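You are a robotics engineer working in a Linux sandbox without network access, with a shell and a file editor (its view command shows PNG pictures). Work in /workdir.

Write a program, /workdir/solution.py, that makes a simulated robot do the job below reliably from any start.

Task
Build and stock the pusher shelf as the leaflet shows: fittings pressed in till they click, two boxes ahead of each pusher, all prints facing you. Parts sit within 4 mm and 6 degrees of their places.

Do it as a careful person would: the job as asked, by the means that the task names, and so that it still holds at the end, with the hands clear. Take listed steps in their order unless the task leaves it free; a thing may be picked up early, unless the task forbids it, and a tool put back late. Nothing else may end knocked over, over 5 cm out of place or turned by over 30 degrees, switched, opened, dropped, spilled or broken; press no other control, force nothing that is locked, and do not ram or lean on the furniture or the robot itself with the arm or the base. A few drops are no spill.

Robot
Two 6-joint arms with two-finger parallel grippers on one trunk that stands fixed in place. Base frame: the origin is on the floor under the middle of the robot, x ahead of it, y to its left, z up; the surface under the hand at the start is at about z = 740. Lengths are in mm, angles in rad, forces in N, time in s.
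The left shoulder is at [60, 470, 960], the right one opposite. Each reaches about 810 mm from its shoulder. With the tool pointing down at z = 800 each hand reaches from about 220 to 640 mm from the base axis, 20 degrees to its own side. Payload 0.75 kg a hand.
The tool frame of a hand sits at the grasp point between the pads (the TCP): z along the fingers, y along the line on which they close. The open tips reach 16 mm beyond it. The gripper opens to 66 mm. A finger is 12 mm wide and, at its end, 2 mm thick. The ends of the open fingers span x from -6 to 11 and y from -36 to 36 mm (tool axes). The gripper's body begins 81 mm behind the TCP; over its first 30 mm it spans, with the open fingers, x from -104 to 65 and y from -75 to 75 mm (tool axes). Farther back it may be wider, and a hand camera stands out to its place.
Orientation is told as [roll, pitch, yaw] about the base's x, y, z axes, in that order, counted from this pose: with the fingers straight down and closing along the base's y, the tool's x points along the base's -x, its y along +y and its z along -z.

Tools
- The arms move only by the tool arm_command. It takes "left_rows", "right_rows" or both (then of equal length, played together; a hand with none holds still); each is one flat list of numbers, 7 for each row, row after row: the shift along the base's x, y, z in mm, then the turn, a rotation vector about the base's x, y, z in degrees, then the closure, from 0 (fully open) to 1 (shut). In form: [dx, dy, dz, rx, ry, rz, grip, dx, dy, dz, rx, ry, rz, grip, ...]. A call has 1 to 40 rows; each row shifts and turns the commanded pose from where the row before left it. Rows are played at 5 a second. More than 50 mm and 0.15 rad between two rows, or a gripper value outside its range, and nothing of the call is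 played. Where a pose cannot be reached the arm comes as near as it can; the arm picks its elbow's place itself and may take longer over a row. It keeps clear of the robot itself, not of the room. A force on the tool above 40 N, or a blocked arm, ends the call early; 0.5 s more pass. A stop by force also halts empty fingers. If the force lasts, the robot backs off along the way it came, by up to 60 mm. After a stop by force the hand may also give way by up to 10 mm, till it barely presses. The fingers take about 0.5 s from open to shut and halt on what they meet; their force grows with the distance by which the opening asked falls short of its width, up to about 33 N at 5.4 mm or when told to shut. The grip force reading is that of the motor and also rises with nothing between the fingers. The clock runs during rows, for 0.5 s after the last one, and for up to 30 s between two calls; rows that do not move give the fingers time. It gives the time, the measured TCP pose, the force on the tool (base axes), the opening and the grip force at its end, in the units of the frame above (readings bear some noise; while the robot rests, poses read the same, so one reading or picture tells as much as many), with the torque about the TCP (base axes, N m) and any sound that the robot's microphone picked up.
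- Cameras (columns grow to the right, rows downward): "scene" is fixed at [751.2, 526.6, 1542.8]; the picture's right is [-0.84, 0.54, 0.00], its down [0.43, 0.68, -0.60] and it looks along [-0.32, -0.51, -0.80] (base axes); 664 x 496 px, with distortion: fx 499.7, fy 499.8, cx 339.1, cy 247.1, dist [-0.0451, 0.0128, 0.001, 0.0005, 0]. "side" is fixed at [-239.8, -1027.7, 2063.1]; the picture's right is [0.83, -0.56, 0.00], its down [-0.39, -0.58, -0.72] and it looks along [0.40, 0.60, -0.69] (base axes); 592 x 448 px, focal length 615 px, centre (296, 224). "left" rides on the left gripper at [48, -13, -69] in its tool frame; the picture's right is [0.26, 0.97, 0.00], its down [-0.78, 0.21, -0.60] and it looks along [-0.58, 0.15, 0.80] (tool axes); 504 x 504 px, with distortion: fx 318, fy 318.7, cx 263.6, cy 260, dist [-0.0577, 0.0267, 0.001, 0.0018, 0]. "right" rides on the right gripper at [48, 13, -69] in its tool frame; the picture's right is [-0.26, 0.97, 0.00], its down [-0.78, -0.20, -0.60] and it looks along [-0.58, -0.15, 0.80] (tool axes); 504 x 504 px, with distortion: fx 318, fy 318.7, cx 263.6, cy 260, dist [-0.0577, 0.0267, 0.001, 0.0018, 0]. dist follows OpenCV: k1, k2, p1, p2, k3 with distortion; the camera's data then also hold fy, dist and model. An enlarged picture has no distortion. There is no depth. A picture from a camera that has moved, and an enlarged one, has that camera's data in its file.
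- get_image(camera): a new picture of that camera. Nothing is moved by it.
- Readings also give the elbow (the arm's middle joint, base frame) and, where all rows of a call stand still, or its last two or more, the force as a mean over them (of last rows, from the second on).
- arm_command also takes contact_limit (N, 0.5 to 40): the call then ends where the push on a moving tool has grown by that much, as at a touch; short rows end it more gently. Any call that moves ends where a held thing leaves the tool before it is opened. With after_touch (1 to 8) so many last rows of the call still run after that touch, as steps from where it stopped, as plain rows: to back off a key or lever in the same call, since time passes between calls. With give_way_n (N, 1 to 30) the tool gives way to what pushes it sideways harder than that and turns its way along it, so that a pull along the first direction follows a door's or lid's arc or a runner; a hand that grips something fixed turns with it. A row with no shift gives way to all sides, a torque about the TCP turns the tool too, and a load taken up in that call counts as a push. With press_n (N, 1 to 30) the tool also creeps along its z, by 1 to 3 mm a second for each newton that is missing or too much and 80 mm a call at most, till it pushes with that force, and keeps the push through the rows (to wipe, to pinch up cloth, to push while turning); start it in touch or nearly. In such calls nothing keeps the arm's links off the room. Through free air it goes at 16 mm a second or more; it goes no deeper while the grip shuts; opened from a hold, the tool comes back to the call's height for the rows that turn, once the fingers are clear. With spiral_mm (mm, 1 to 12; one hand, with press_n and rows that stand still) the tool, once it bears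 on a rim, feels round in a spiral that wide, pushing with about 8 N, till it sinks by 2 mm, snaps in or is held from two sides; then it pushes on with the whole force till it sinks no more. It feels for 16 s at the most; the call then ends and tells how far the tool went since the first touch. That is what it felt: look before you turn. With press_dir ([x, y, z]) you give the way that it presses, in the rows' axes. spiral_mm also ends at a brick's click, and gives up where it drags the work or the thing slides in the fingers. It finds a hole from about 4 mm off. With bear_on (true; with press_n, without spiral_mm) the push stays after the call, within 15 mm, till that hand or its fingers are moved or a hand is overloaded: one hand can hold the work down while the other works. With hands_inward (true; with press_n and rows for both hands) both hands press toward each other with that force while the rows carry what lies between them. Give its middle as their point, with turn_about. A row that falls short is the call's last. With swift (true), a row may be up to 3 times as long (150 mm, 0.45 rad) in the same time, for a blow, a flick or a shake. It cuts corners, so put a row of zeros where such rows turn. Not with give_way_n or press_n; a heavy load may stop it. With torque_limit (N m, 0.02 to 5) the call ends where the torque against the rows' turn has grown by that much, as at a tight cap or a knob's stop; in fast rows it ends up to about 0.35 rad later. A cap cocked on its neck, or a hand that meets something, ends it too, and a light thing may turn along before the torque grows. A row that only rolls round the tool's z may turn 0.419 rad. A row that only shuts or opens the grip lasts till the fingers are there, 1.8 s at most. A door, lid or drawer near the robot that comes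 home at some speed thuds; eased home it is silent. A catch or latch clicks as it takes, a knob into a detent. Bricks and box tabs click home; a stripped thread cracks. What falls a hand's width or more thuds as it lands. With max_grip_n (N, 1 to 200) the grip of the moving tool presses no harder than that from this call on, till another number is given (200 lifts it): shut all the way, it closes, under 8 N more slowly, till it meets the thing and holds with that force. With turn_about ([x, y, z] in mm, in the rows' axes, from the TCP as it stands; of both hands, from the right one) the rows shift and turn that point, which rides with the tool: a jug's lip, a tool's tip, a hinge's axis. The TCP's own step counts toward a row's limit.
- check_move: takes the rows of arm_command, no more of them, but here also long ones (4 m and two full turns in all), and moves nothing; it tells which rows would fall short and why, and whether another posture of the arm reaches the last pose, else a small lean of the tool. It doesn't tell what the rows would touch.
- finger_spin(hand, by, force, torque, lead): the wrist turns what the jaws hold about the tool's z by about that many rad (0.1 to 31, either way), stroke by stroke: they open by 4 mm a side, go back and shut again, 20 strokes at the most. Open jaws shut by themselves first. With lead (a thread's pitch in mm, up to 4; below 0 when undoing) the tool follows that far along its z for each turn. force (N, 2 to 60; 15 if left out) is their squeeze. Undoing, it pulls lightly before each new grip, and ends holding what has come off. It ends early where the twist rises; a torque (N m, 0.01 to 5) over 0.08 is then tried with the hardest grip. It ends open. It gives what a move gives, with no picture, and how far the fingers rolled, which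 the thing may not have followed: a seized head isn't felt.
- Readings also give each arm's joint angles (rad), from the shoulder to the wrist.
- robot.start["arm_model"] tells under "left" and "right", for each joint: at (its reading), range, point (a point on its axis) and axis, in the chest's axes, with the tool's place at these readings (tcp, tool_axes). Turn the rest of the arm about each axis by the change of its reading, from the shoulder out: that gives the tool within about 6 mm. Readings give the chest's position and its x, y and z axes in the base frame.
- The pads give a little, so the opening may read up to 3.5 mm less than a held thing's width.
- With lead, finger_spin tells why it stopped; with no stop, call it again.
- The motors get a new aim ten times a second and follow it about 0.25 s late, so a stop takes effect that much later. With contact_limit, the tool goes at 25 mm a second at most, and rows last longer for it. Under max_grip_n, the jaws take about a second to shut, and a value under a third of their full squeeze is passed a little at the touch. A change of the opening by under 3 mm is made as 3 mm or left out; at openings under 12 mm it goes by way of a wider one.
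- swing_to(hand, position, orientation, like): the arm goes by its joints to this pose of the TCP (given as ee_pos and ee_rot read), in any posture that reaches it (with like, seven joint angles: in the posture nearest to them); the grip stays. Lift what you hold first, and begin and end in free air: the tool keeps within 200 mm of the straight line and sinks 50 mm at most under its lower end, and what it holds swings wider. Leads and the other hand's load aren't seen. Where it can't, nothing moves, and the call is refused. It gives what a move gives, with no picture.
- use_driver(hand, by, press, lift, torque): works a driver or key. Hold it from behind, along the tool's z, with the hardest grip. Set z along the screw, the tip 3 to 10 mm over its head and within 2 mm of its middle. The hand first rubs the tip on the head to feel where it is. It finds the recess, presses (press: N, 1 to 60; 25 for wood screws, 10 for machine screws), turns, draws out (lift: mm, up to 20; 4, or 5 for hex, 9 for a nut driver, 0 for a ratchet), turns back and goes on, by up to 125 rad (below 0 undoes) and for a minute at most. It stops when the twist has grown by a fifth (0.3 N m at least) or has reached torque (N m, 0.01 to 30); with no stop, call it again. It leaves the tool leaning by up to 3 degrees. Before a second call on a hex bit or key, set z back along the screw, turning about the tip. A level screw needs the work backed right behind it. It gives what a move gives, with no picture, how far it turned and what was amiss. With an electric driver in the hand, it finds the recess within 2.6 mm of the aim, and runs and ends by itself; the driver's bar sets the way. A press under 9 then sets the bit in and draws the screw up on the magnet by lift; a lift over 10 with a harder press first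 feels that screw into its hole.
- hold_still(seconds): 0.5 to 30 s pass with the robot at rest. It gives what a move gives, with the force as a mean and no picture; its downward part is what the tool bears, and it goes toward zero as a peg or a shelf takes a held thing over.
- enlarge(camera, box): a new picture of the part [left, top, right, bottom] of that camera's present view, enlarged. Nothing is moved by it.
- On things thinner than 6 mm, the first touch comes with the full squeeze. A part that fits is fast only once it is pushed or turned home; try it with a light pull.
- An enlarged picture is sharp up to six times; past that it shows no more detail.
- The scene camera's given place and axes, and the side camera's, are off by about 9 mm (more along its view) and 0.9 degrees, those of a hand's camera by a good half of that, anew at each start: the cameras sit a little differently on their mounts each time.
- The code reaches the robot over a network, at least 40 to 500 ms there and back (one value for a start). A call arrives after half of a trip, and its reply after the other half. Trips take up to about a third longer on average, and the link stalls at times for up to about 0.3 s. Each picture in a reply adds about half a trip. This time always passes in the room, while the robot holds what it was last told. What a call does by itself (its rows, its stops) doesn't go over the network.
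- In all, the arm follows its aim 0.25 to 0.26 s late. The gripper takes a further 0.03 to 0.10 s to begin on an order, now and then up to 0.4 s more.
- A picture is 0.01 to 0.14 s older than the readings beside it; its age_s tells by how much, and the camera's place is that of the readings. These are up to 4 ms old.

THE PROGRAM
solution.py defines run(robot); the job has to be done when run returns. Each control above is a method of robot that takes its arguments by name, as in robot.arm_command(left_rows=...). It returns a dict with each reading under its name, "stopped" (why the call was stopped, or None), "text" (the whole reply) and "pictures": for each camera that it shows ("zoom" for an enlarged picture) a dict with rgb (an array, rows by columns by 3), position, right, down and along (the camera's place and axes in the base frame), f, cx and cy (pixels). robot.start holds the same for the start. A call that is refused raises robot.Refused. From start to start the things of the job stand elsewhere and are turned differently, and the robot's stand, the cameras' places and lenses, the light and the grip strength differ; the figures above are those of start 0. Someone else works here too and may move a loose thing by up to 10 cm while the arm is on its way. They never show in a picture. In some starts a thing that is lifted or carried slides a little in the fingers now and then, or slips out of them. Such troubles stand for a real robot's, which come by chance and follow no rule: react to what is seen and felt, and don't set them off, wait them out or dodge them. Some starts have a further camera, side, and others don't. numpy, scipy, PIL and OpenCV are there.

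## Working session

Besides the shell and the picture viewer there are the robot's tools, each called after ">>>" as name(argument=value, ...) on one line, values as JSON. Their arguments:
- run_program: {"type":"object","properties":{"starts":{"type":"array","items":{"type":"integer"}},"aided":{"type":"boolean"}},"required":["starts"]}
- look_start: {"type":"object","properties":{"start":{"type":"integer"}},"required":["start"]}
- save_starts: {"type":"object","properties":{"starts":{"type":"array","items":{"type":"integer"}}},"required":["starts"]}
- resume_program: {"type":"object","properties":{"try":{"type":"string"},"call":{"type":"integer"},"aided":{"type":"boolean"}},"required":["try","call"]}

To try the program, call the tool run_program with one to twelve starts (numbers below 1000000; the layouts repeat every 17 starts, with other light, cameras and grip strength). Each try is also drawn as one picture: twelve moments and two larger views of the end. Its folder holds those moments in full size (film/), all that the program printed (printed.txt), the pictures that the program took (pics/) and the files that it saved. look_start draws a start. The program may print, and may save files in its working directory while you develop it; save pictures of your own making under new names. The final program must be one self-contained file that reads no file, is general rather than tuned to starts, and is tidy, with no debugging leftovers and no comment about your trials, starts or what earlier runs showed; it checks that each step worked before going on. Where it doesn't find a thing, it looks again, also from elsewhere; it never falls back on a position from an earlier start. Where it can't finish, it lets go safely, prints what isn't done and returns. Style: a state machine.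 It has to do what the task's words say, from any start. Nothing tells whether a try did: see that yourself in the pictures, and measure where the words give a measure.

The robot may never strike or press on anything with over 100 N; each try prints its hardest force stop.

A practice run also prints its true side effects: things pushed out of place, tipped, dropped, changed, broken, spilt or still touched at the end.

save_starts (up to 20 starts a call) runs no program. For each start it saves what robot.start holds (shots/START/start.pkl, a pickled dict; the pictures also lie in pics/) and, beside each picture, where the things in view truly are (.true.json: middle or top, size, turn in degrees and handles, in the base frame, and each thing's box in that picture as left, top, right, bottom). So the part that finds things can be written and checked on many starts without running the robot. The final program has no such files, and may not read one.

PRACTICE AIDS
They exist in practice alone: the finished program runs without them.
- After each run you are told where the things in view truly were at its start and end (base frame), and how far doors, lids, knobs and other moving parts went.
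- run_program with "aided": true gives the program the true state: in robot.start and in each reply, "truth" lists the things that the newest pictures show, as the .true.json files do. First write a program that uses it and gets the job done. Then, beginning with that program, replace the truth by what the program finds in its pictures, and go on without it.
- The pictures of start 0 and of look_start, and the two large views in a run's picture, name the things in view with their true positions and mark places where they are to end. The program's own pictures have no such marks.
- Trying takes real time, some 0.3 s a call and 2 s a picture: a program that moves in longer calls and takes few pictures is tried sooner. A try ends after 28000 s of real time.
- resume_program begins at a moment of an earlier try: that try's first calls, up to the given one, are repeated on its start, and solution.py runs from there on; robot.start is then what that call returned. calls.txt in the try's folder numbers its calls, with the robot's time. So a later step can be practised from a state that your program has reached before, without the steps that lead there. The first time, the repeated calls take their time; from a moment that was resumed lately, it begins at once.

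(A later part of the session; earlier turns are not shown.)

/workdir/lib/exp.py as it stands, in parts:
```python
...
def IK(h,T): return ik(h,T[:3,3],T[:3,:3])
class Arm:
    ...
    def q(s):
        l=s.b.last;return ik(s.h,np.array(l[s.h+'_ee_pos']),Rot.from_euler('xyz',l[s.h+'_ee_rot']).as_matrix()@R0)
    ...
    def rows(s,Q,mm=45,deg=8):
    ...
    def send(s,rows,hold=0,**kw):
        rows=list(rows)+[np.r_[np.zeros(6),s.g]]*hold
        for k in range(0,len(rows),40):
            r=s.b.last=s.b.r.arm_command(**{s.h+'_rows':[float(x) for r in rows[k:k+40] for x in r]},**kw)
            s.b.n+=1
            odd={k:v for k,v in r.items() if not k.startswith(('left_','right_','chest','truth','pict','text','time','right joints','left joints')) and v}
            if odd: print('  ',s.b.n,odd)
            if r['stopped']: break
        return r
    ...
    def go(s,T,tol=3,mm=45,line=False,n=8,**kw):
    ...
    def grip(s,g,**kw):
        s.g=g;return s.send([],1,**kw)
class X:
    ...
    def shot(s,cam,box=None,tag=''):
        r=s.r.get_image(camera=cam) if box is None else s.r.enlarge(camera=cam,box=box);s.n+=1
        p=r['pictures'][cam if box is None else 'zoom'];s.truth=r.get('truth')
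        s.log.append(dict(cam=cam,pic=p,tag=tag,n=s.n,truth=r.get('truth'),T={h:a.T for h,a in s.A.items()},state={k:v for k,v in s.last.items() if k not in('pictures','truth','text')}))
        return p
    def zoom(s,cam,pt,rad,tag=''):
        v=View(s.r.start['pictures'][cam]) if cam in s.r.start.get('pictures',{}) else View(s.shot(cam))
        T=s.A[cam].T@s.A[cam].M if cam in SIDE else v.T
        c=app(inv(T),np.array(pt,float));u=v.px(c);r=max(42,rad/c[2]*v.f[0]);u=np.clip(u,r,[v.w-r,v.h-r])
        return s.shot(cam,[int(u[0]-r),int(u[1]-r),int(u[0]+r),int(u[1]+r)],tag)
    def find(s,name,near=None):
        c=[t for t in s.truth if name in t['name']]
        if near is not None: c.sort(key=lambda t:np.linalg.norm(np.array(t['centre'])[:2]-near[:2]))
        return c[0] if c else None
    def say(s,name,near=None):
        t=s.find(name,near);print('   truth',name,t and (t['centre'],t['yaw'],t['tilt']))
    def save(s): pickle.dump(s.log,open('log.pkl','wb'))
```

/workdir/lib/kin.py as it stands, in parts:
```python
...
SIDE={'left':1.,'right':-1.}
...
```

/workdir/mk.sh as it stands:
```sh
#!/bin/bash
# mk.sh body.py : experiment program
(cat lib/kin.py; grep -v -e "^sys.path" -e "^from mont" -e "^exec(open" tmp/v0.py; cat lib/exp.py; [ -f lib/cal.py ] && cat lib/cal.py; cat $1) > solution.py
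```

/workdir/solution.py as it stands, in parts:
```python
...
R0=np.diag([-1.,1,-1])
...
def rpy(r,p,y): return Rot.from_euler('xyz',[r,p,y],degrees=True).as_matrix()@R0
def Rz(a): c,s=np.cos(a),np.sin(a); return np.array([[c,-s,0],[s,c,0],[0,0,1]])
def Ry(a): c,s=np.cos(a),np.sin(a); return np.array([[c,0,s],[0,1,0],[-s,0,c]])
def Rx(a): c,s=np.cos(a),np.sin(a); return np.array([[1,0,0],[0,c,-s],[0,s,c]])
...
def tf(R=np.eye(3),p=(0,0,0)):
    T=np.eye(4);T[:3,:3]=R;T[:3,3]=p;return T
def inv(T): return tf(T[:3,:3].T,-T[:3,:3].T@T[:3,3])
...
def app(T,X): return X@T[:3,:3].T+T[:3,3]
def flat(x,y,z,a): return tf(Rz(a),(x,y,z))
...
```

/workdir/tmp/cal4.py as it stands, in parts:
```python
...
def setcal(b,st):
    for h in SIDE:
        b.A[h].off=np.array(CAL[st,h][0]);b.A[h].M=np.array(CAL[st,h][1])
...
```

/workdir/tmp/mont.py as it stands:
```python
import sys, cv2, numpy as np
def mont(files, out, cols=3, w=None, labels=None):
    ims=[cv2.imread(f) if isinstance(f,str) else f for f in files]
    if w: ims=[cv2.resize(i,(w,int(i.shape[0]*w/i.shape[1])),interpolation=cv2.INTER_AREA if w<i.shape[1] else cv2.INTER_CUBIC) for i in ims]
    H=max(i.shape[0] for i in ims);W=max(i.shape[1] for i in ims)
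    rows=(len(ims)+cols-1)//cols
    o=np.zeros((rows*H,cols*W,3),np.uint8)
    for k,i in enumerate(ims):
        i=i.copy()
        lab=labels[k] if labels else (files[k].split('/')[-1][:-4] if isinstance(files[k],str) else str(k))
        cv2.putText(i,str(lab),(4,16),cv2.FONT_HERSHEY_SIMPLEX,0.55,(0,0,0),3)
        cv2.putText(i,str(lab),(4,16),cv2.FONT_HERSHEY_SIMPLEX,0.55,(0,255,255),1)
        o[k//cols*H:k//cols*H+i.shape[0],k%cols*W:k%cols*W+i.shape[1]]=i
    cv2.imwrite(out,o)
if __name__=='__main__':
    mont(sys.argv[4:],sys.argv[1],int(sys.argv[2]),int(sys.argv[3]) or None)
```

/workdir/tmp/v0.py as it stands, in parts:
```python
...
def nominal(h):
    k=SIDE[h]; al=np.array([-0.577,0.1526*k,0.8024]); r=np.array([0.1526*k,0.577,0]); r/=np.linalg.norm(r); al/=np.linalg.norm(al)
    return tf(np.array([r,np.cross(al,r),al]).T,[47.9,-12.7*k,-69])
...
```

View /workdir/tmp/a.png

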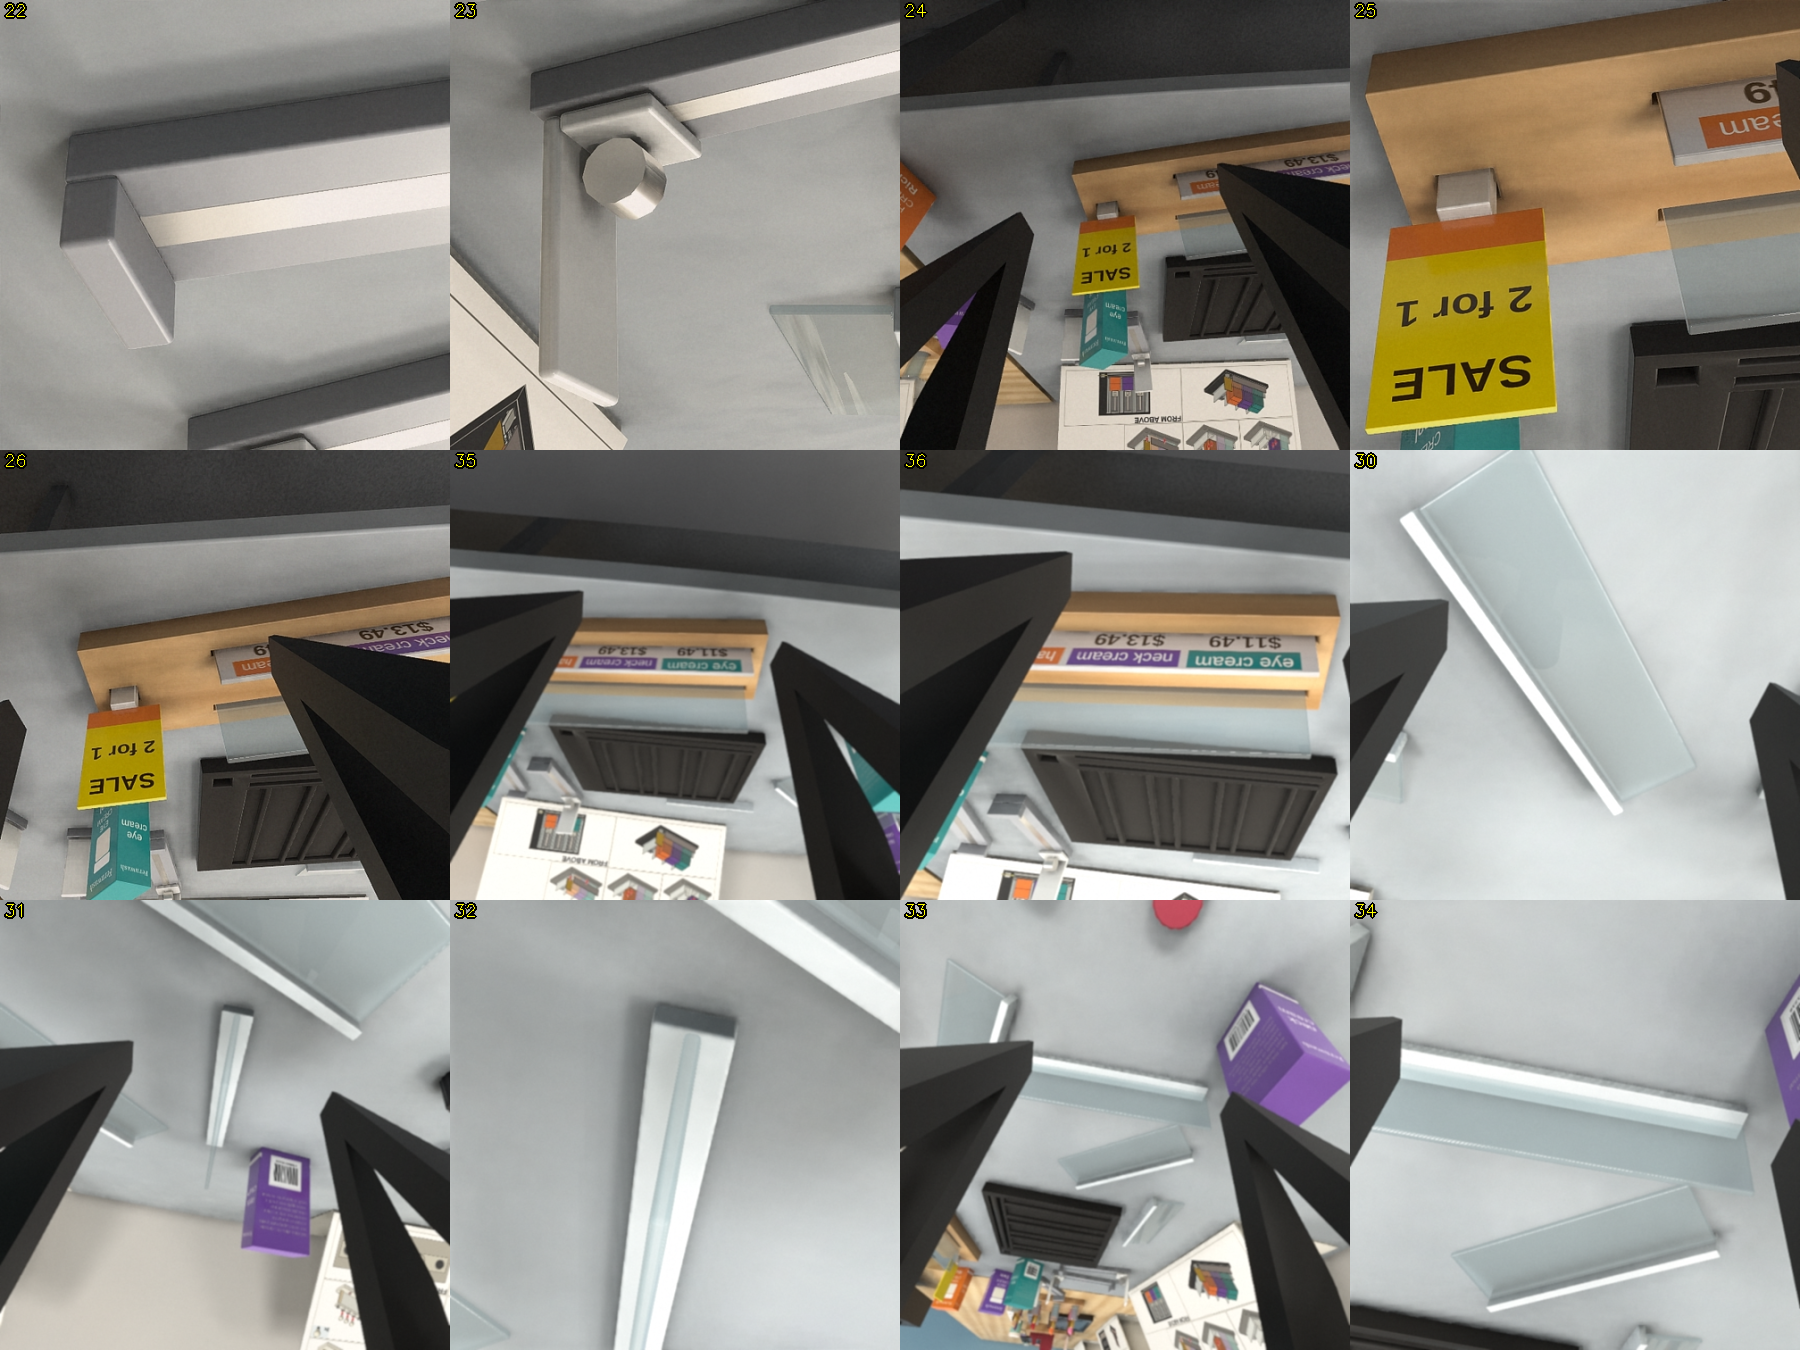

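```bash
cd /workdir; cat >> lib/exp.py <<'E'
def pose_of(t): return flat(t['centre'][0],t['centre'][1],740,np.radians(t['yaw']))
def tool(P,xyz,yaw=0,pitch=0,roll=0):
    """tool pose in part frame P; fingertips' middle at xyz; yaw 0: closing along X, camera at the front; pitch>0 tips lean to the back"""
    R=Rz(np.radians(90+yaw))@Ry(-np.radians(pitch))@Rx(np.radians(roll))@R0
    return P@tf(R,np.array(xyz,float)-R@[3.4,0,16])
def up(T,dz,dx=0,dy=0): return tf(p=(dx,dy,dz))@T
def tip(A,P): return app(inv(P)@A.T,np.array([3.4,0,16.]))
E
cat > tmp/e.py <<'E'
def run(robot):
    b=X(robot);setcal(b,0);L,R=b.A['left'],b.A['right']
    D=flat(493,-25,740,-np.pi/2)
    L.go(tf(rpy(0,-35,-50),(400,200,900)),tol=10)
    T=tool(D,(42,0,45),yaw=30,pitch=25)
    R.g=1;R.go(up(T,100),tol=10);R.go(T,tol=3);print(tip(R,D),R.F,R.w)
    b.shot('left');b.shot('right')
    for k in range(3):
        r=R.send([np.r_[0,0,-4,0,0,0,1]]*10,contact_limit=6);print(r['text'][:600] if k==0 else '',tip(R,D),R.F)
        if r['stopped']: break
    b.zoom('left',R.T[:3,3],50)
    R.send([np.r_[0,0,2,0,0,0,1]]*2);print(tip(R,D),R.F)
    for k in range(8):
        r=R.send([np.r_[0,-3,0,0,0,0,1]]*3);print(tip(R,D),R.F,R.b.last['right_torque'])
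        if k%2: b.shot('left');b.say('deck')
    R.go(up(R.T,80),tol=10)
    b.save()
E
./mk.sh tmp/e.py; sed -i 's/^$//' solution.py; python3 -c "import ast;ast.parse(open('solution.py').read())"
```

```text
(no output)
```

>>> run_program(starts=[0], aided=true)

```text
start 0: the program ran to its end; ended at 27 s after 22 calls; force stops 0; side effects: none; picture: runs/010_start0/film.png
truly, at the start (base frame, mm): pusher shelf deck middle [493.0, -25.0, 748.0], turned -90.0 degrees; eye cream box middle [364.0, 176.0, 781.0], turned -174.0 degrees; eye cream box middle [455.0, -206.0, 781.0], turned -36.0 degrees; neck cream box middle [609.0, 360.0, 781.0], turned 85.0 degrees; neck cream box middle [392.0, -316.0, 781.0], turned 159.0 degrees; hand cream box middle [335.0, 313.0, 781.0], turned 103.0 degrees; hand cream box middle [294.0, -343.0, 781.0], turned -167.0 degrees; price strip middle [288.0, -48.0, 764.0], turned -84.0 degrees; lane divider middle [557.0, 194.0, 745.0], turned 132.0 degrees; lane divider middle [629.0, 57.0, 745.0], turned -3.0 degrees; lane divider middle [411.0, 274.0, 745.0], turned 162.0 degrees; lane divider middle [533.0, 292.0, 762.0], turned -86.0 degrees; front fence middle [328.0, -44.0, 771.0], turned -84.0 degrees; pusher track middle [585.0, -178.0, 750.0], turned 97.0 degrees; pusher track middle [570.0, -254.0, 750.0], turned -96.0 degrees; pusher track middle [498.0, -364.0, 751.0], turned -155.0 degrees
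truly, at the end (base frame, mm): pusher shelf deck middle [492.0, -26.0, 748.0], turned -90.0 degrees; eye cream box middle [364.0, 176.0, 781.0], turned -174.0 degrees; eye cream box middle [455.0, -206.0, 781.0], turned -36.0 degrees; neck cream box middle [609.0, 360.0, 781.0], turned 85.0 degrees; neck cream box middle [392.0, -316.0, 781.0], turned 159.0 degrees; hand cream box middle [335.0, 313.0, 781.0], turned 103.0 degrees; hand cream box middle [294.0, -343.0, 781.0], turned -167.0 degrees; price strip middle [288.0, -48.0, 764.0], turned -84.0 degrees; lane divider middle [557.0, 194.0, 745.0], turned 132.0 degrees; lane divider middle [629.0, 57.0, 745.0], turned -3.0 degrees; lane divider middle [411.0, 274.0, 745.0], turned 162.0 degrees; lane divider middle [533.0, 292.0, 762.0], turned -86.0 degrees; front fence middle [328.0, -44.0, 771.0], turned -84.0 degrees; pusher track middle [585.0, -178.0, 750.0], turned 97.0 degrees; pusher track middle [570.0, -254.0, 750.0], turned -96.0 degrees; pusher track middle [498.0, -364.0, 751.0], turned -155.0 degrees
[44.24 -0.8  44.19] [0.4 1.4 1.7] 0.0
   6 {'stopped': "stopped in row 10 (right hand): the force on the tool changed by as much as was asked; the commanded pose now lies on the row's line, as far along as the tool got", 'stopped in row 10 (right hand)': "the force on the tool changed by as much as was asked; the commanded pose now lies on the row's line, as far along as the tool got"}
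time: 10.1
left_ee_pos: [395.6, 205.2, 898.3]
left_ee_rot: [-0.038, -0.59, -0.85]
left_contact_force: [-0.6, 0.3, -0.7]
left_torque: [-0.01, -0.06, 0.0]
left_width: 65.9
left_finger_force: 0.1
left_joint angles: [0.581, 0.094, 0.0, 2.157, 0.531, 0.374, -0.728]
left_elbow: [133.0, 422.1, 1253.1]
right_ee_pos: [488.0, -67.4, 769.5]
right_ee_rot: [0.007, -0.447, 0.489]
right_contact_force: [-0.6, -0.4, 1.5]
right_torque: [0.08, -0.04, 0.03]
right_width: 0.0
right_finger_force: 23.9
right_joint angles: [0.796, 0.815, 0.0, 1.37, -0.243, 0.541, 0.487]
right_elbow: [240.9, -285.2, 1122.2]
right joint [42.8  -0.13 14.59] [-0.6 -0.4  1.5]
[44.   -0.96 14.74] [-2.4 -0.3  1.4]
[47.76 -2.85 14.76] [ 4.5  5.2 -1.7] [-0.1, 0.06, -0.06]
[52.5  -5.45 15.39] [ 4.9  7.9 -2.5] [0.05, 0.0, -0.04]
   truth deck ([493.0, -25.0, 748.0], -90.0, 0)
[57.21 -7.7  19.43] [2.3 6.1 1.4] [0.13, -0.01, -0.03]
[73.5  -2.91 15.01] [ 5.7  5.6 -1.7] [0.02, 0.0, -0.01]
   truth deck ([492.0, -26.0, 748.0], -90.0, 0)
[74.17 -5.54 17.26] [ 3.9  8.3 -2.2] [0.06, -0.02, -0.02]
[84.62 -5.6  19.36] [2.9 6.1 1.3] [0.04, -0.01, -0.09]
   truth deck ([492.0, -26.0, 748.0], -90.0, 0)
[96.3  -4.84 19.56] [2.6 5.2 1.1] [0.1, -0.03, -0.06]
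[105.57  -5.11  19.25] [ 3.5  4.5 -1.1] [0.02, 0.01, -0.01]
   truth deck ([492.0, -26.0, 748.0], -90.0, 0)
```

```bash
cd /workdir; ls runs/010_start0 runs/010_start0/pics; head -c 1500 runs/010_start0/calls.txt; cat > tmp/show.py <<'E'
import pickle,sys,numpy as np,glob
sys.path.insert(0,'/workdir/tmp')
from mont import mont
run=sys.argv[1]
if run=='last': run=sorted(glob.glob('/workdir/runs/*'))[-1]
L=pickle.load(open(run+'/log.pkl','rb'))
P=[l for l in L if 'pic' in l]
idx=list(range(len(P))) if len(sys.argv)<3 or sys.argv[2]=='all' else eval('list(%s)'%sys.argv[2])
cols=int(sys.argv[3]) if len(sys.argv)>3 else 4
w=int(sys.argv[4]) if len(sys.argv)>4 else 380
mont([(255*(P[i]['pic']['rgb'][:,:,::-1]/255.)**0.7).astype(np.uint8) for i in idx],'/workdir/tmp/a.png',cols,w,['%d %s c%d'%(i,P[i]['tag'],P[i].get('n',0)) for i in idx])
print(run,len(P))
E
python3 tmp/show.py last "[0,1,2,4]"
```

```text
runs/010_start0:
calls.txt
film
film.png
log.pkl
pics
printed.txt
solution.py

runs/010_start0/pics:
000_left.json
000_left.png
000_right.json
000_right.png
000_scene.json
000_scene.png
000_side.json
000_side.png
005_left.json
005_left.png
006_right.json
006_right.png
009_zoom.json
009_zoom.png
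013_left.json
013_left.png
017_left.json
017_left.png
020_left.json
020_left.png
024_left.json
024_left.png
1 2.9 s arm_command
2 5.0 s arm_command
3 6.4 s arm_command
4 6.7 s get_image
5 7.0 s get_image
6 10.1 s arm_command
7 10.3 s enlarge
8 11.6 s arm_command
9 13.0 s arm_command
10 14.4 s arm_command
11 14.6 s get_image
12 16.1 s arm_command
13 17.5 s arm_command
14 17.8 s get_image
15 19.2 s arm_command
16 20.6 s arm_command
17 20.9 s get_image
18 22.4 s arm_command
19 23.7 s arm_command
20 24.0 s get_image
21 25.5 s arm_command
22 26.9 s arm_command
/workdir/runs/010_start0 7
```

View /workdir/tmp/a.png

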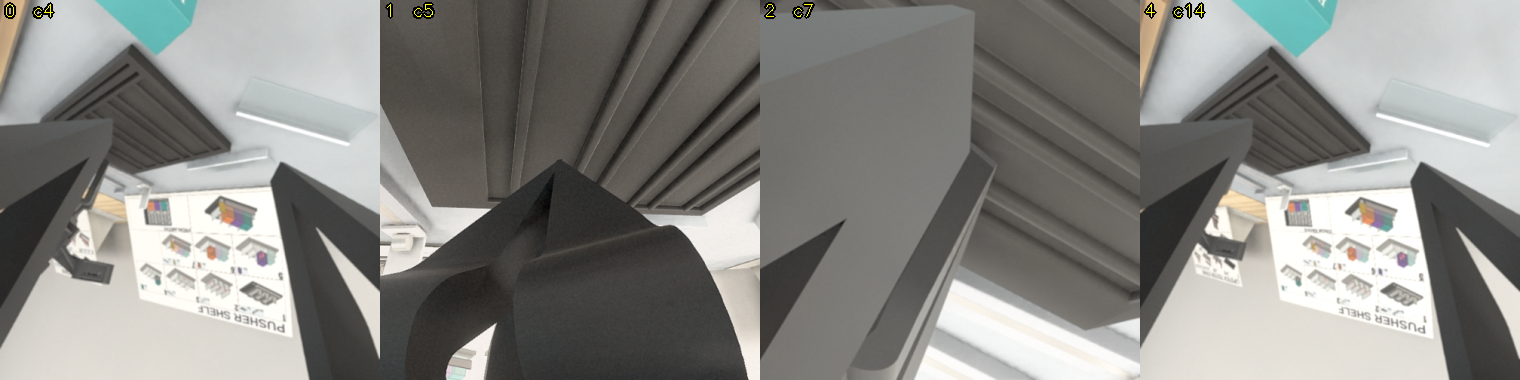

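```bash
cd /workdir; python3 - <<'E'
s=open('lib/exp.py').read()
s=s.replace("            s.b.n+=1\n            odd=","            s.b.n+=1;s.b.log.append(dict(tag='call',h=s.h,n=s.b.n,rows=np.array(rows[k:k+40]),kw=kw,state={k:v for k,v in r.items() if k not in('pictures','truth')}))\n            odd=")
s=s.replace("if odd: print('  ',s.b.n,odd)","if odd: print('  ',s.b.n,{k:str(v)[:90] for k,v in odd.items() if not k.startswith('stopped in')})")
s+='''
def jac(h,q):
    s=-SIDE[h];A0=Rz(s*q[0]);A=A0@Ry(q[1]);e=A@[59.55,0,300];Bm=A@Ry(q[2]);w=e+Bm@[0,0,300.];C=Bm@Rz(s*q[3]);R=C@Ry(q[4])@Rz(s*q[5]);p=w+R[:,2]*199.7
    ax=[(np.array([0,0,s]),0),(A0[:,1],0),(A0[:,1],e),(s*Bm[:,2],w),(C[:,1],w),(s*R[:,2],w)]
    return np.array([np.r_[np.cross(a,p-o)/1000,a] for a,o in ax]).T
def aim(h,target,dist,az,el,uv=(252,130)):
    """tool pose that has target at pixel uv, seen from azimuth az / elevation el"""
    M=nominal(h);ray=M[:3,:3]@np.array([(uv[0]-263.6)/318,(uv[1]-260)/318,1]);ray/=np.linalg.norm(ray)
    az,el=np.radians([az,el]);al=np.array([np.cos(el)*np.cos(az),np.cos(el)*np.sin(az),-np.sin(el)])
    R=Rz(az)@Ry(el-np.pi/2)@R0
    R=Rot.align_vectors([al],[R@ray])[0].as_matrix()@R
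    return tf(R,np.array(target,float)-al*dist-R@M[:3,3])
'''
open('lib/exp.py','w').write(s)
E
cat > tmp/e.py <<'E'
def run(robot):
    b=X(robot);setcal(b,0);L,R=b.A['left'],b.A['right']
    D=flat(493,-25,740,-np.pi/2)
    L.go(aim('left',(490,-10,756),300,-55,40),tol=10)
    T=tool(D,(-14,0,12.5),yaw=0,pitch=35)
    R.g=0.2;R.go(up(T,100),tol=10);R.go(up(T,20),tol=2);print(tip(R,D),R.F,R.w)
    b.shot('left');b.shot('right')
    R.go(up(T,-3),tol=2,n=2,mm=5);print(tip(R,D),R.F)
    R.send([np.r_[0,0,-3,0,0,0,R.g]]*2);print(tip(R,D),R.F)
    R.grip(1);print(R.w,b.last['right_finger_force'])
    b.zoom('left',R.T[:3,3],50);b.shot('right')
    for k in range(8):
        R.send([np.r_[0,0,2,0,0,0,1]]*3,hold=3);print(tip(R,D),R.F,R.w,b.last['right_torque'])
        if k%2: b.shot('left');b.say('deck')
    b.save()
E
./mk.sh tmp/e.py
```

```text
(no output)
```

>>> run_program(starts=[0], aided=true)

```text
start 0: the program ran to its end; ended at 39 s after 29 calls; force stops 0; side effects: push deck is still touched; picture: runs/011_start0/film.png
truly, at the start (base frame, mm): pusher shelf deck middle [493.0, -25.0, 748.0], turned -90.0 degrees; eye cream box middle [364.0, 176.0, 781.0], turned -174.0 degrees; eye cream box middle [455.0, -206.0, 781.0], turned -36.0 degrees; neck cream box middle [609.0, 360.0, 781.0], turned 85.0 degrees; neck cream box middle [392.0, -316.0, 781.0], turned 159.0 degrees; hand cream box middle [335.0, 313.0, 781.0], turned 103.0 degrees; hand cream box middle [294.0, -343.0, 781.0], turned -167.0 degrees; price strip middle [288.0, -48.0, 764.0], turned -84.0 degrees; lane divider middle [557.0, 194.0, 745.0], turned 132.0 degrees; lane divider middle [629.0, 57.0, 745.0], turned -3.0 degrees; lane divider middle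 [411.0, 274.0, 745.0], turned 162.0 degrees; lane divider middle [533.0, 292.0, 762.0], turned -86.0 degrees; front fence middle [328.0, -44.0, 771.0], turned -84.0 degrees; pusher track middle [585.0, -178.0, 750.0], turned 97.0 degrees; pusher track middle [570.0, -254.0, 750.0], turned -96.0 degrees; pusher track middle [498.0, -364.0, 751.0], turned -155.0 degrees
truly, at the end (base frame, mm): pusher shelf deck middle [481.0, -34.0, 748.0], turned -89.0 degrees; eye cream box middle [364.0, 176.0, 781.0], turned -174.0 degrees; eye cream box middle [455.0, -206.0, 781.0], turned -36.0 degrees; neck cream box middle [609.0, 360.0, 781.0], turned 85.0 degrees; neck cream box middle [392.0, -316.0, 781.0], turned 159.0 degrees; hand cream box middle [335.0, 313.0, 781.0], turned 103.0 degrees; hand cream box middle [294.0, -343.0, 781.0], turned -167.0 degrees; price strip middle [288.0, -48.0, 764.0], turned -84.0 degrees; lane divider middle [557.0, 194.0, 745.0], turned 132.0 degrees; lane divider middle [629.0, 57.0, 745.0], turned -3.0 degrees; lane divider middle [411.0, 274.0, 745.0], turned 162.0 degrees; lane divider middle [533.0, 292.0, 762.0], turned -86.0 degrees; front fence middle [328.0, -44.0, 771.0], turned -84.0 degrees; pusher track middle [585.0, -178.0, 750.0], turned 97.0 degrees; pusher track middle [570.0, -254.0, 750.0], turned -96.0 degrees; pusher track middle [498.0, -364.0, 751.0], turned -155.0 degrees
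[-13.63   0.82  32.76] [ 1.3  1.4 -2.7] 52.9
[-15.96   1.58  15.75] [ 0.9  1.5 13.9]
[-16.17   1.72  15.66] [-2.3 -1.5 18.6]
40.9 33.2
[-15.48   1.96  15.78] [ 1.8  3.3 14.2] 40.9 [-0.51, -0.04, -0.4]
[-15.29   1.79  16.07] [5.6 5.1 8.7] 40.9 [-0.33, -0.12, -0.33]
   truth deck ([493.0, -24.0, 748.0], -90.0, 0)
[-15.13   1.62  16.15] [ 8.8 10.2  2.6] 40.9 [-0.02, -0.21, -0.1]
[-13.73  -0.45  15.71] [9.  8.9 0.3] 40.9 [0.31, -0.23, 0.1]
   truth deck ([491.0, -25.0, 748.0], -90.0, 0)
[-12.43  -2.65  16.04] [ 7.4  5.9 -1.1] 40.9 [0.43, -0.16, 0.11]
[-10.6   -5.11  16.18] [ 7.1  6.1 -1.9] 40.9 [0.36, -0.13, 0.17]
   truth deck ([486.0, -29.0, 748.0], -89.0, 0)
[-7.97 -7.56 16.43] [ 7.7 10.1 -6.9] 40.9 [0.4, -0.1, 0.03]
[ -6.02 -10.16  16.47] [ 4.3  4.9 -6.7] 40.9 [0.32, -0.1, 0.09]
   truth deck ([481.0, -34.0, 748.0], -89.0, 0)
```

```bash
cd /workdir; python3 tmp/show.py last all
```

```text
/workdir/runs/011_start0 8
```

View /workdir/tmp/a.png

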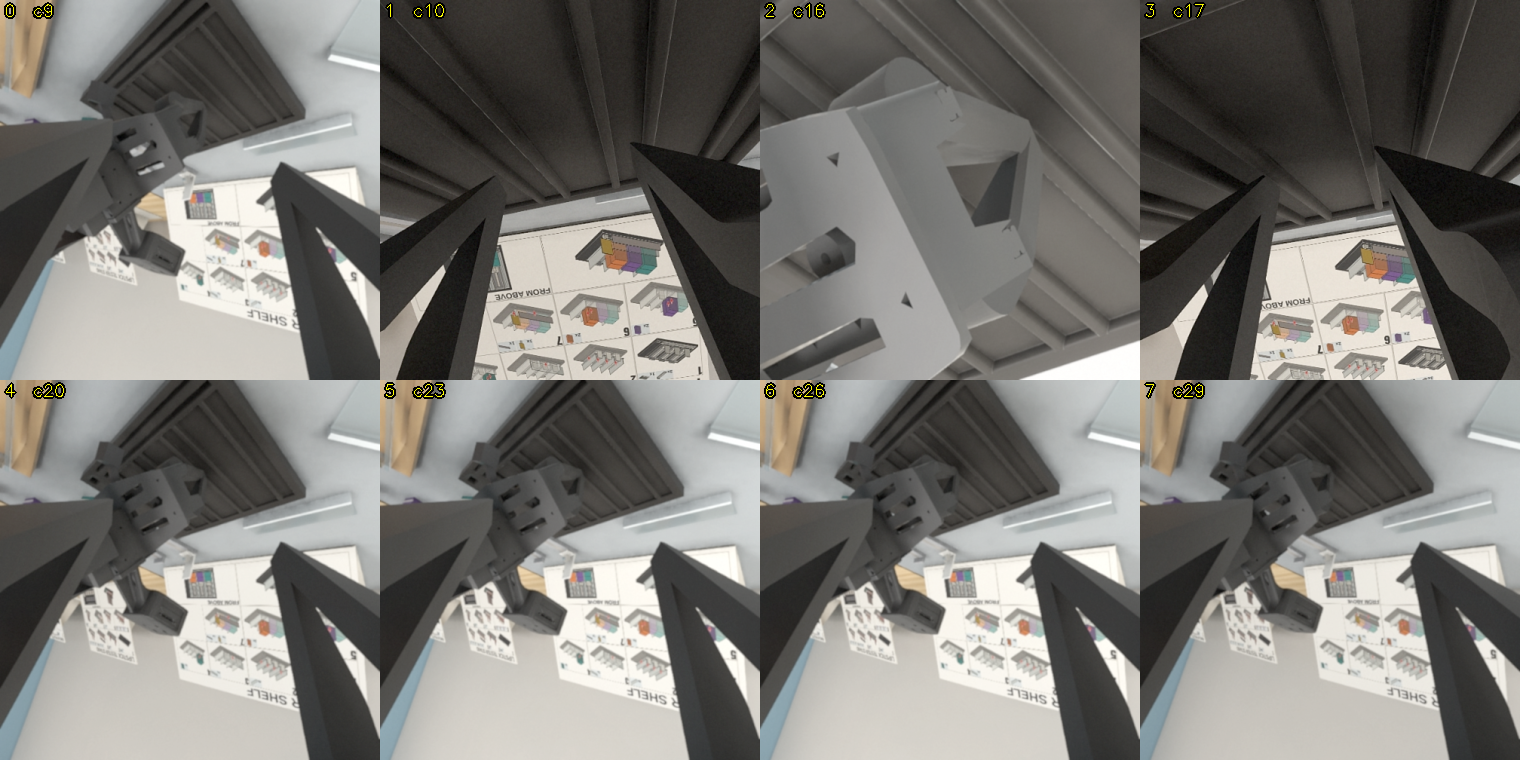

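```bash
cd /workdir; cat > tmp/st.py <<'E'
exec(open('/workdir/tmp/v0.py').read());exec(open('/workdir/lib/exp.py').read())
run=sys.argv[1];h='right'
L=[l for l in pickle.load(open(run+'/log.pkl','rb')) if l['tag']=='call' and l['h']==h]
st=pickle.load(open('shots/0/start.pkl','rb'))
P=lambda s:tf(Rot.from_euler('xyz',s[h+'_ee_rot']).as_matrix()@R0,s[h+'_ee_pos'])
C=P(st);out=[]
print(L[-1]['state']['text'])
for l in L:
    for r in l['rows']:
        C=tf(Rot.from_rotvec(np.radians(r[3:6])).as_matrix()@C[:3,:3],C[:3,3]+r[:3])
    s=l['state'];q=IK(h,P(s));qc=IK(h,C);W=np.r_[s[h+'_contact_force'],s[h+'_torque']]
    tau=jac(h,q).T@W
    print(l['n'],((qc-q)*1000).round(0),tau.round(2));out.append((qc-q,tau))
d,t=map(np.array,zip(*out))
for j in range(6):
    c=np.polyfit(d[:,j],t[:,j],1);print(j,c,(t[:,j]-np.polyval(c,d[:,j])).std())
E
python3 tmp/st.py runs/011_start0
```

```text
time: 38.2
left_ee_pos: [410.1, 125.4, 918.3]
left_ee_rot: [-0.068, -0.608, -0.935]
left_contact_force: [1.9, -0.5, -0.2]
left_mean force: [1.23, -0.8, -0.82]
left_torque: [0.03, -0.01, 0.03]
left_width: 65.9
left_finger_force: 0.1
left_joint angles: [0.696, 0.23, 0.0, 1.888, 0.445, 0.485, -0.602]
left_elbow: [156.9, 388.8, 1237.9]
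right_ee_pos: [475.8, -16.2, 772.0]
right_ee_rot: [-0.017, -0.588, -0.024]
right_contact_force: [4.3, 4.9, -6.7]
right_mean force: [4.73, 5.52, -6.82]
right_torque: [0.32, -0.1, 0.09]
right_width: 40.9
right_finger_force: 33.0
right_joint angles: [0.984, 0.995, 0.0, 1.044, -0.66, 0.894, 1.382]
right_elbow: [217.0, -232.9, 1074.0]
right joints allow a turn about the tool's z of: [1.571, -4.363]
chest position: [0.1, 0.0, 959.9]
chest axes: [[1.0, 0.0, -0.0001], [0.0, 1.0, 0.0], [0.0001, 0.0, 1.0]]
2 [  5.  12. -46.  -2.  18.   1.] [-0.74  0.18  1.74  0.17  1.56 -0.01]
3 [  5.  12. -49.   7.  29. -12.] [-0.33  0.33  1.74  0.33  1.45  0.09]
4 [  4.  15. -30.  10.  25.  -1.] [-0.34 -1.5  -1.06 -0.34 -0.22 -0.03]
5 [ -0.  12. -47.  19.  29. -17.] [-0.52  0.74  2.04  0.36  1.45  0.07]
6 [  7. -14. -23.  15.  20. -11.] [ 0.35 -1.03 -2.1  -0.4  -1.34  0.03]
7 [ -5. -16. -29.   8.  21.  -2.] [ 0.17  0.54 -1.5  -0.2  -1.54 -0.02]
8 [ -5. -14. -52.  13.  30. -16.] [-0.03  1.36  0.38  0.14 -0.23  0.02]
11 [ -4.  19. -45.  22.  27. -17.] [-0.06 -1.02 -0.54 -0.15 -0.   -0.02]
12 [ -2.  26. -36.  19.  27. -15.] [-0.65 -3.49 -0.82 -0.3   0.75  0.12]
13 [  3.  34. -18.  32.  19. -17.] [-0.01 -8.86 -5.05 -1.28 -0.36  0.09]
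14 [  3.  47. -24.  31.  15. -11.] [  0.32 -10.83  -5.23  -1.37   0.23  -0.04]
15 [  3.  49. -30.  37.  19. -17.] [ -0.04 -10.44  -4.8   -1.39   0.67  -0.04]
18 [  3.  38. -29.  42.  28. -24.] [ 0.18 -9.13 -5.46 -1.49 -0.36  0.01]
19 [  5.  27. -25.  40.  34. -26.] [-0.74 -6.59 -4.88 -1.4  -0.9   0.07]
21 [  6.  16. -22.  37.  42. -25.] [ 0.18 -4.24 -4.92 -1.12 -2.27  0.07]
22 [  7.  11. -30.  31.  51. -23.] [-0.27 -2.92 -4.18 -0.92 -2.36  0.1 ]
24 [  6.   1. -25.  21.  44. -18.] [-0.8  -1.47 -2.77 -0.59 -1.81  0.16]
25 [  5.  -7. -28.  17.  40. -17.] [-0.52 -0.9  -2.44 -0.52 -1.8   0.07]
27 [  4. -11. -38.  17.  42. -24.] [ 0.75  1.44 -1.95  0.05 -2.47  0.2 ]
28 [  3. -19. -38.  10.  35. -18.] [ 0.18  2.54 -0.1   0.23 -1.33  0.11]
0 [-7.83 -0.13] 0.4158776201521237
1 [-175.95   -0.67] 1.9313316667267626
2 [-210.88   -9.09] 1.305095021473334
3 [-46.08   0.47] 0.29492144908431667
4 [-86.38   2.03] 0.9540115781219103
5 [-4.51 -0.02] 0.05678809929265264
```

```bash
cd /workdir; cat >> lib/exp.py <<'E'
def where(b,name,near,cam='scene'):
    b.shot(cam);t=b.find(name,np.array(near));return t
def rel(t,D): return (app(inv(D),np.array(t['centre'])).round(1).tolist(),round((t['yaw']-np.degrees(np.arctan2(D[1,0],D[0,0]))+180)%360-180),t['tilt'])
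E
cat > tmp/e.py <<'E'
def run(robot):
    b=X(robot);setcal(b,0);L,R=b.A['left'],b.A['right']
    D=flat(493,-25,740,-np.pi/2)
    L.go(aim('left',(490,-67,756),300,-90,30),tol=10)
    P=flat(570,-254,742,np.radians(-96))
    T=tool(P,(0,5,6),pitch=15)
    R.g=0.3;R.go(up(T,100),tol=10);R.go(up(T,20),tol=2);R.go(T,tol=1.5,mm=6);print(tip(R,P),R.F,R.w)
    R.grip(1);print(R.w,b.last['right_finger_force'])
    G=inv(R.T)@P
    b.shot('right')
    R.go(up(T,120),tol=10,line=True);b.shot('right');b.say('track',R.T[:3,3])
    goal=up(D@flat(42,8,11,0),2)
    R.go(up(goal@inv(G),110),tol=10)
    R.go(up(goal@inv(G),18),tol=1.5,line=True)
    b.shot('right');b.shot('left');t=b.find('track',R.T[:3,3]);print(rel(t,D),tip(R,D))
    b.zoom('left',(501,-67,760),90)
    r=R.send([np.r_[0,0,-2,0,0,0,1]]*12,contact_limit=8)
    b.shot('left');t=b.find('track',R.T[:3,3]);print(rel(t,D),tip(R,D),R.F)
    b.zoom('left',(501,-67,760),90);b.shot('right')
    b.save()
E
./mk.sh tmp/e.py
```

```text
(no output)
```

>>> run_program(starts=[0], aided=true)

```text
start 0: the program ran to its end; ended at 47 s after 37 calls; force stops 0; side effects: none; picture: runs/012_start0/film.png
truly, at the start (base frame, mm): pusher shelf deck middle [493.0, -25.0, 748.0], turned -90.0 degrees; eye cream box middle [364.0, 176.0, 781.0], turned -174.0 degrees; eye cream box middle [455.0, -206.0, 781.0], turned -36.0 degrees; neck cream box middle [609.0, 360.0, 781.0], turned 85.0 degrees; neck cream box middle [392.0, -316.0, 781.0], turned 159.0 degrees; hand cream box middle [335.0, 313.0, 781.0], turned 103.0 degrees; hand cream box middle [294.0, -343.0, 781.0], turned -167.0 degrees; price strip middle [288.0, -48.0, 764.0], turned -84.0 degrees; lane divider middle [557.0,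 194.0, 745.0], turned 132.0 degrees; lane divider middle [629.0, 57.0, 745.0], turned -3.0 degrees; lane divider middle [411.0, 274.0, 745.0], turned 162.0 degrees; lane divider middle [533.0, 292.0, 762.0], turned -86.0 degrees; front fence middle [328.0, -44.0, 771.0], turned -84.0 degrees; pusher track middle [585.0, -178.0, 750.0], turned 97.0 degrees; pusher track middle [570.0, -254.0, 750.0], turned -96.0 degrees; pusher track middle [498.0, -364.0, 751.0], turned -155.0 degrees
truly, at the end (base frame, mm): pusher shelf deck middle [493.0, -25.0, 748.0], turned -90.0 degrees; eye cream box middle [364.0, 176.0, 781.0], turned -174.0 degrees; eye cream box middle [455.0, -206.0, 781.0], turned -36.0 degrees; neck cream box middle [609.0, 360.0, 781.0], turned 85.0 degrees; neck cream box middle [392.0, -316.0, 781.0], turned 159.0 degrees; hand cream box middle [335.0, 313.0, 781.0], turned 103.0 degrees; hand cream box middle [294.0, -343.0, 781.0], turned -167.0 degrees; price strip middle [288.0, -48.0, 764.0], turned -84.0 degrees; lane divider middle [557.0, 194.0, 745.0], turned 132.0 degrees; lane divider middle [629.0, 57.0, 745.0], turned -3.0 degrees; lane divider middle [411.0, 274.0, 745.0], turned 162.0 degrees; lane divider middle [533.0, 292.0, 762.0], turned -86.0 degrees; front fence middle [328.0, -44.0, 771.0], turned -84.0 degrees; pusher track middle [585.0, -178.0, 750.0], turned 97.0 degrees; pusher track middle [570.0, -254.0, 750.0], turned -96.0 degrees; pusher track middle [498.0, -364.0, 751.0], turned -155.0 degrees
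[-2.31  8.38 10.31] [-1.3 -1.  -0.2] 46.0
0.0 23.8
   truth track ([570.0, -254.0, 750.0], -96.0, 0)
([153.0, 92.0, 10.0], -173, 0) [38.56 15.06 41.51]
([153.0, 92.0, 10.0], -173, 0) [32.51 19.7  38.98] [-2.  -2.   1.5]
```

```bash
cd /workdir; python3 tmp/show.py last all
```

```text
/workdir/runs/012_start0 8
```

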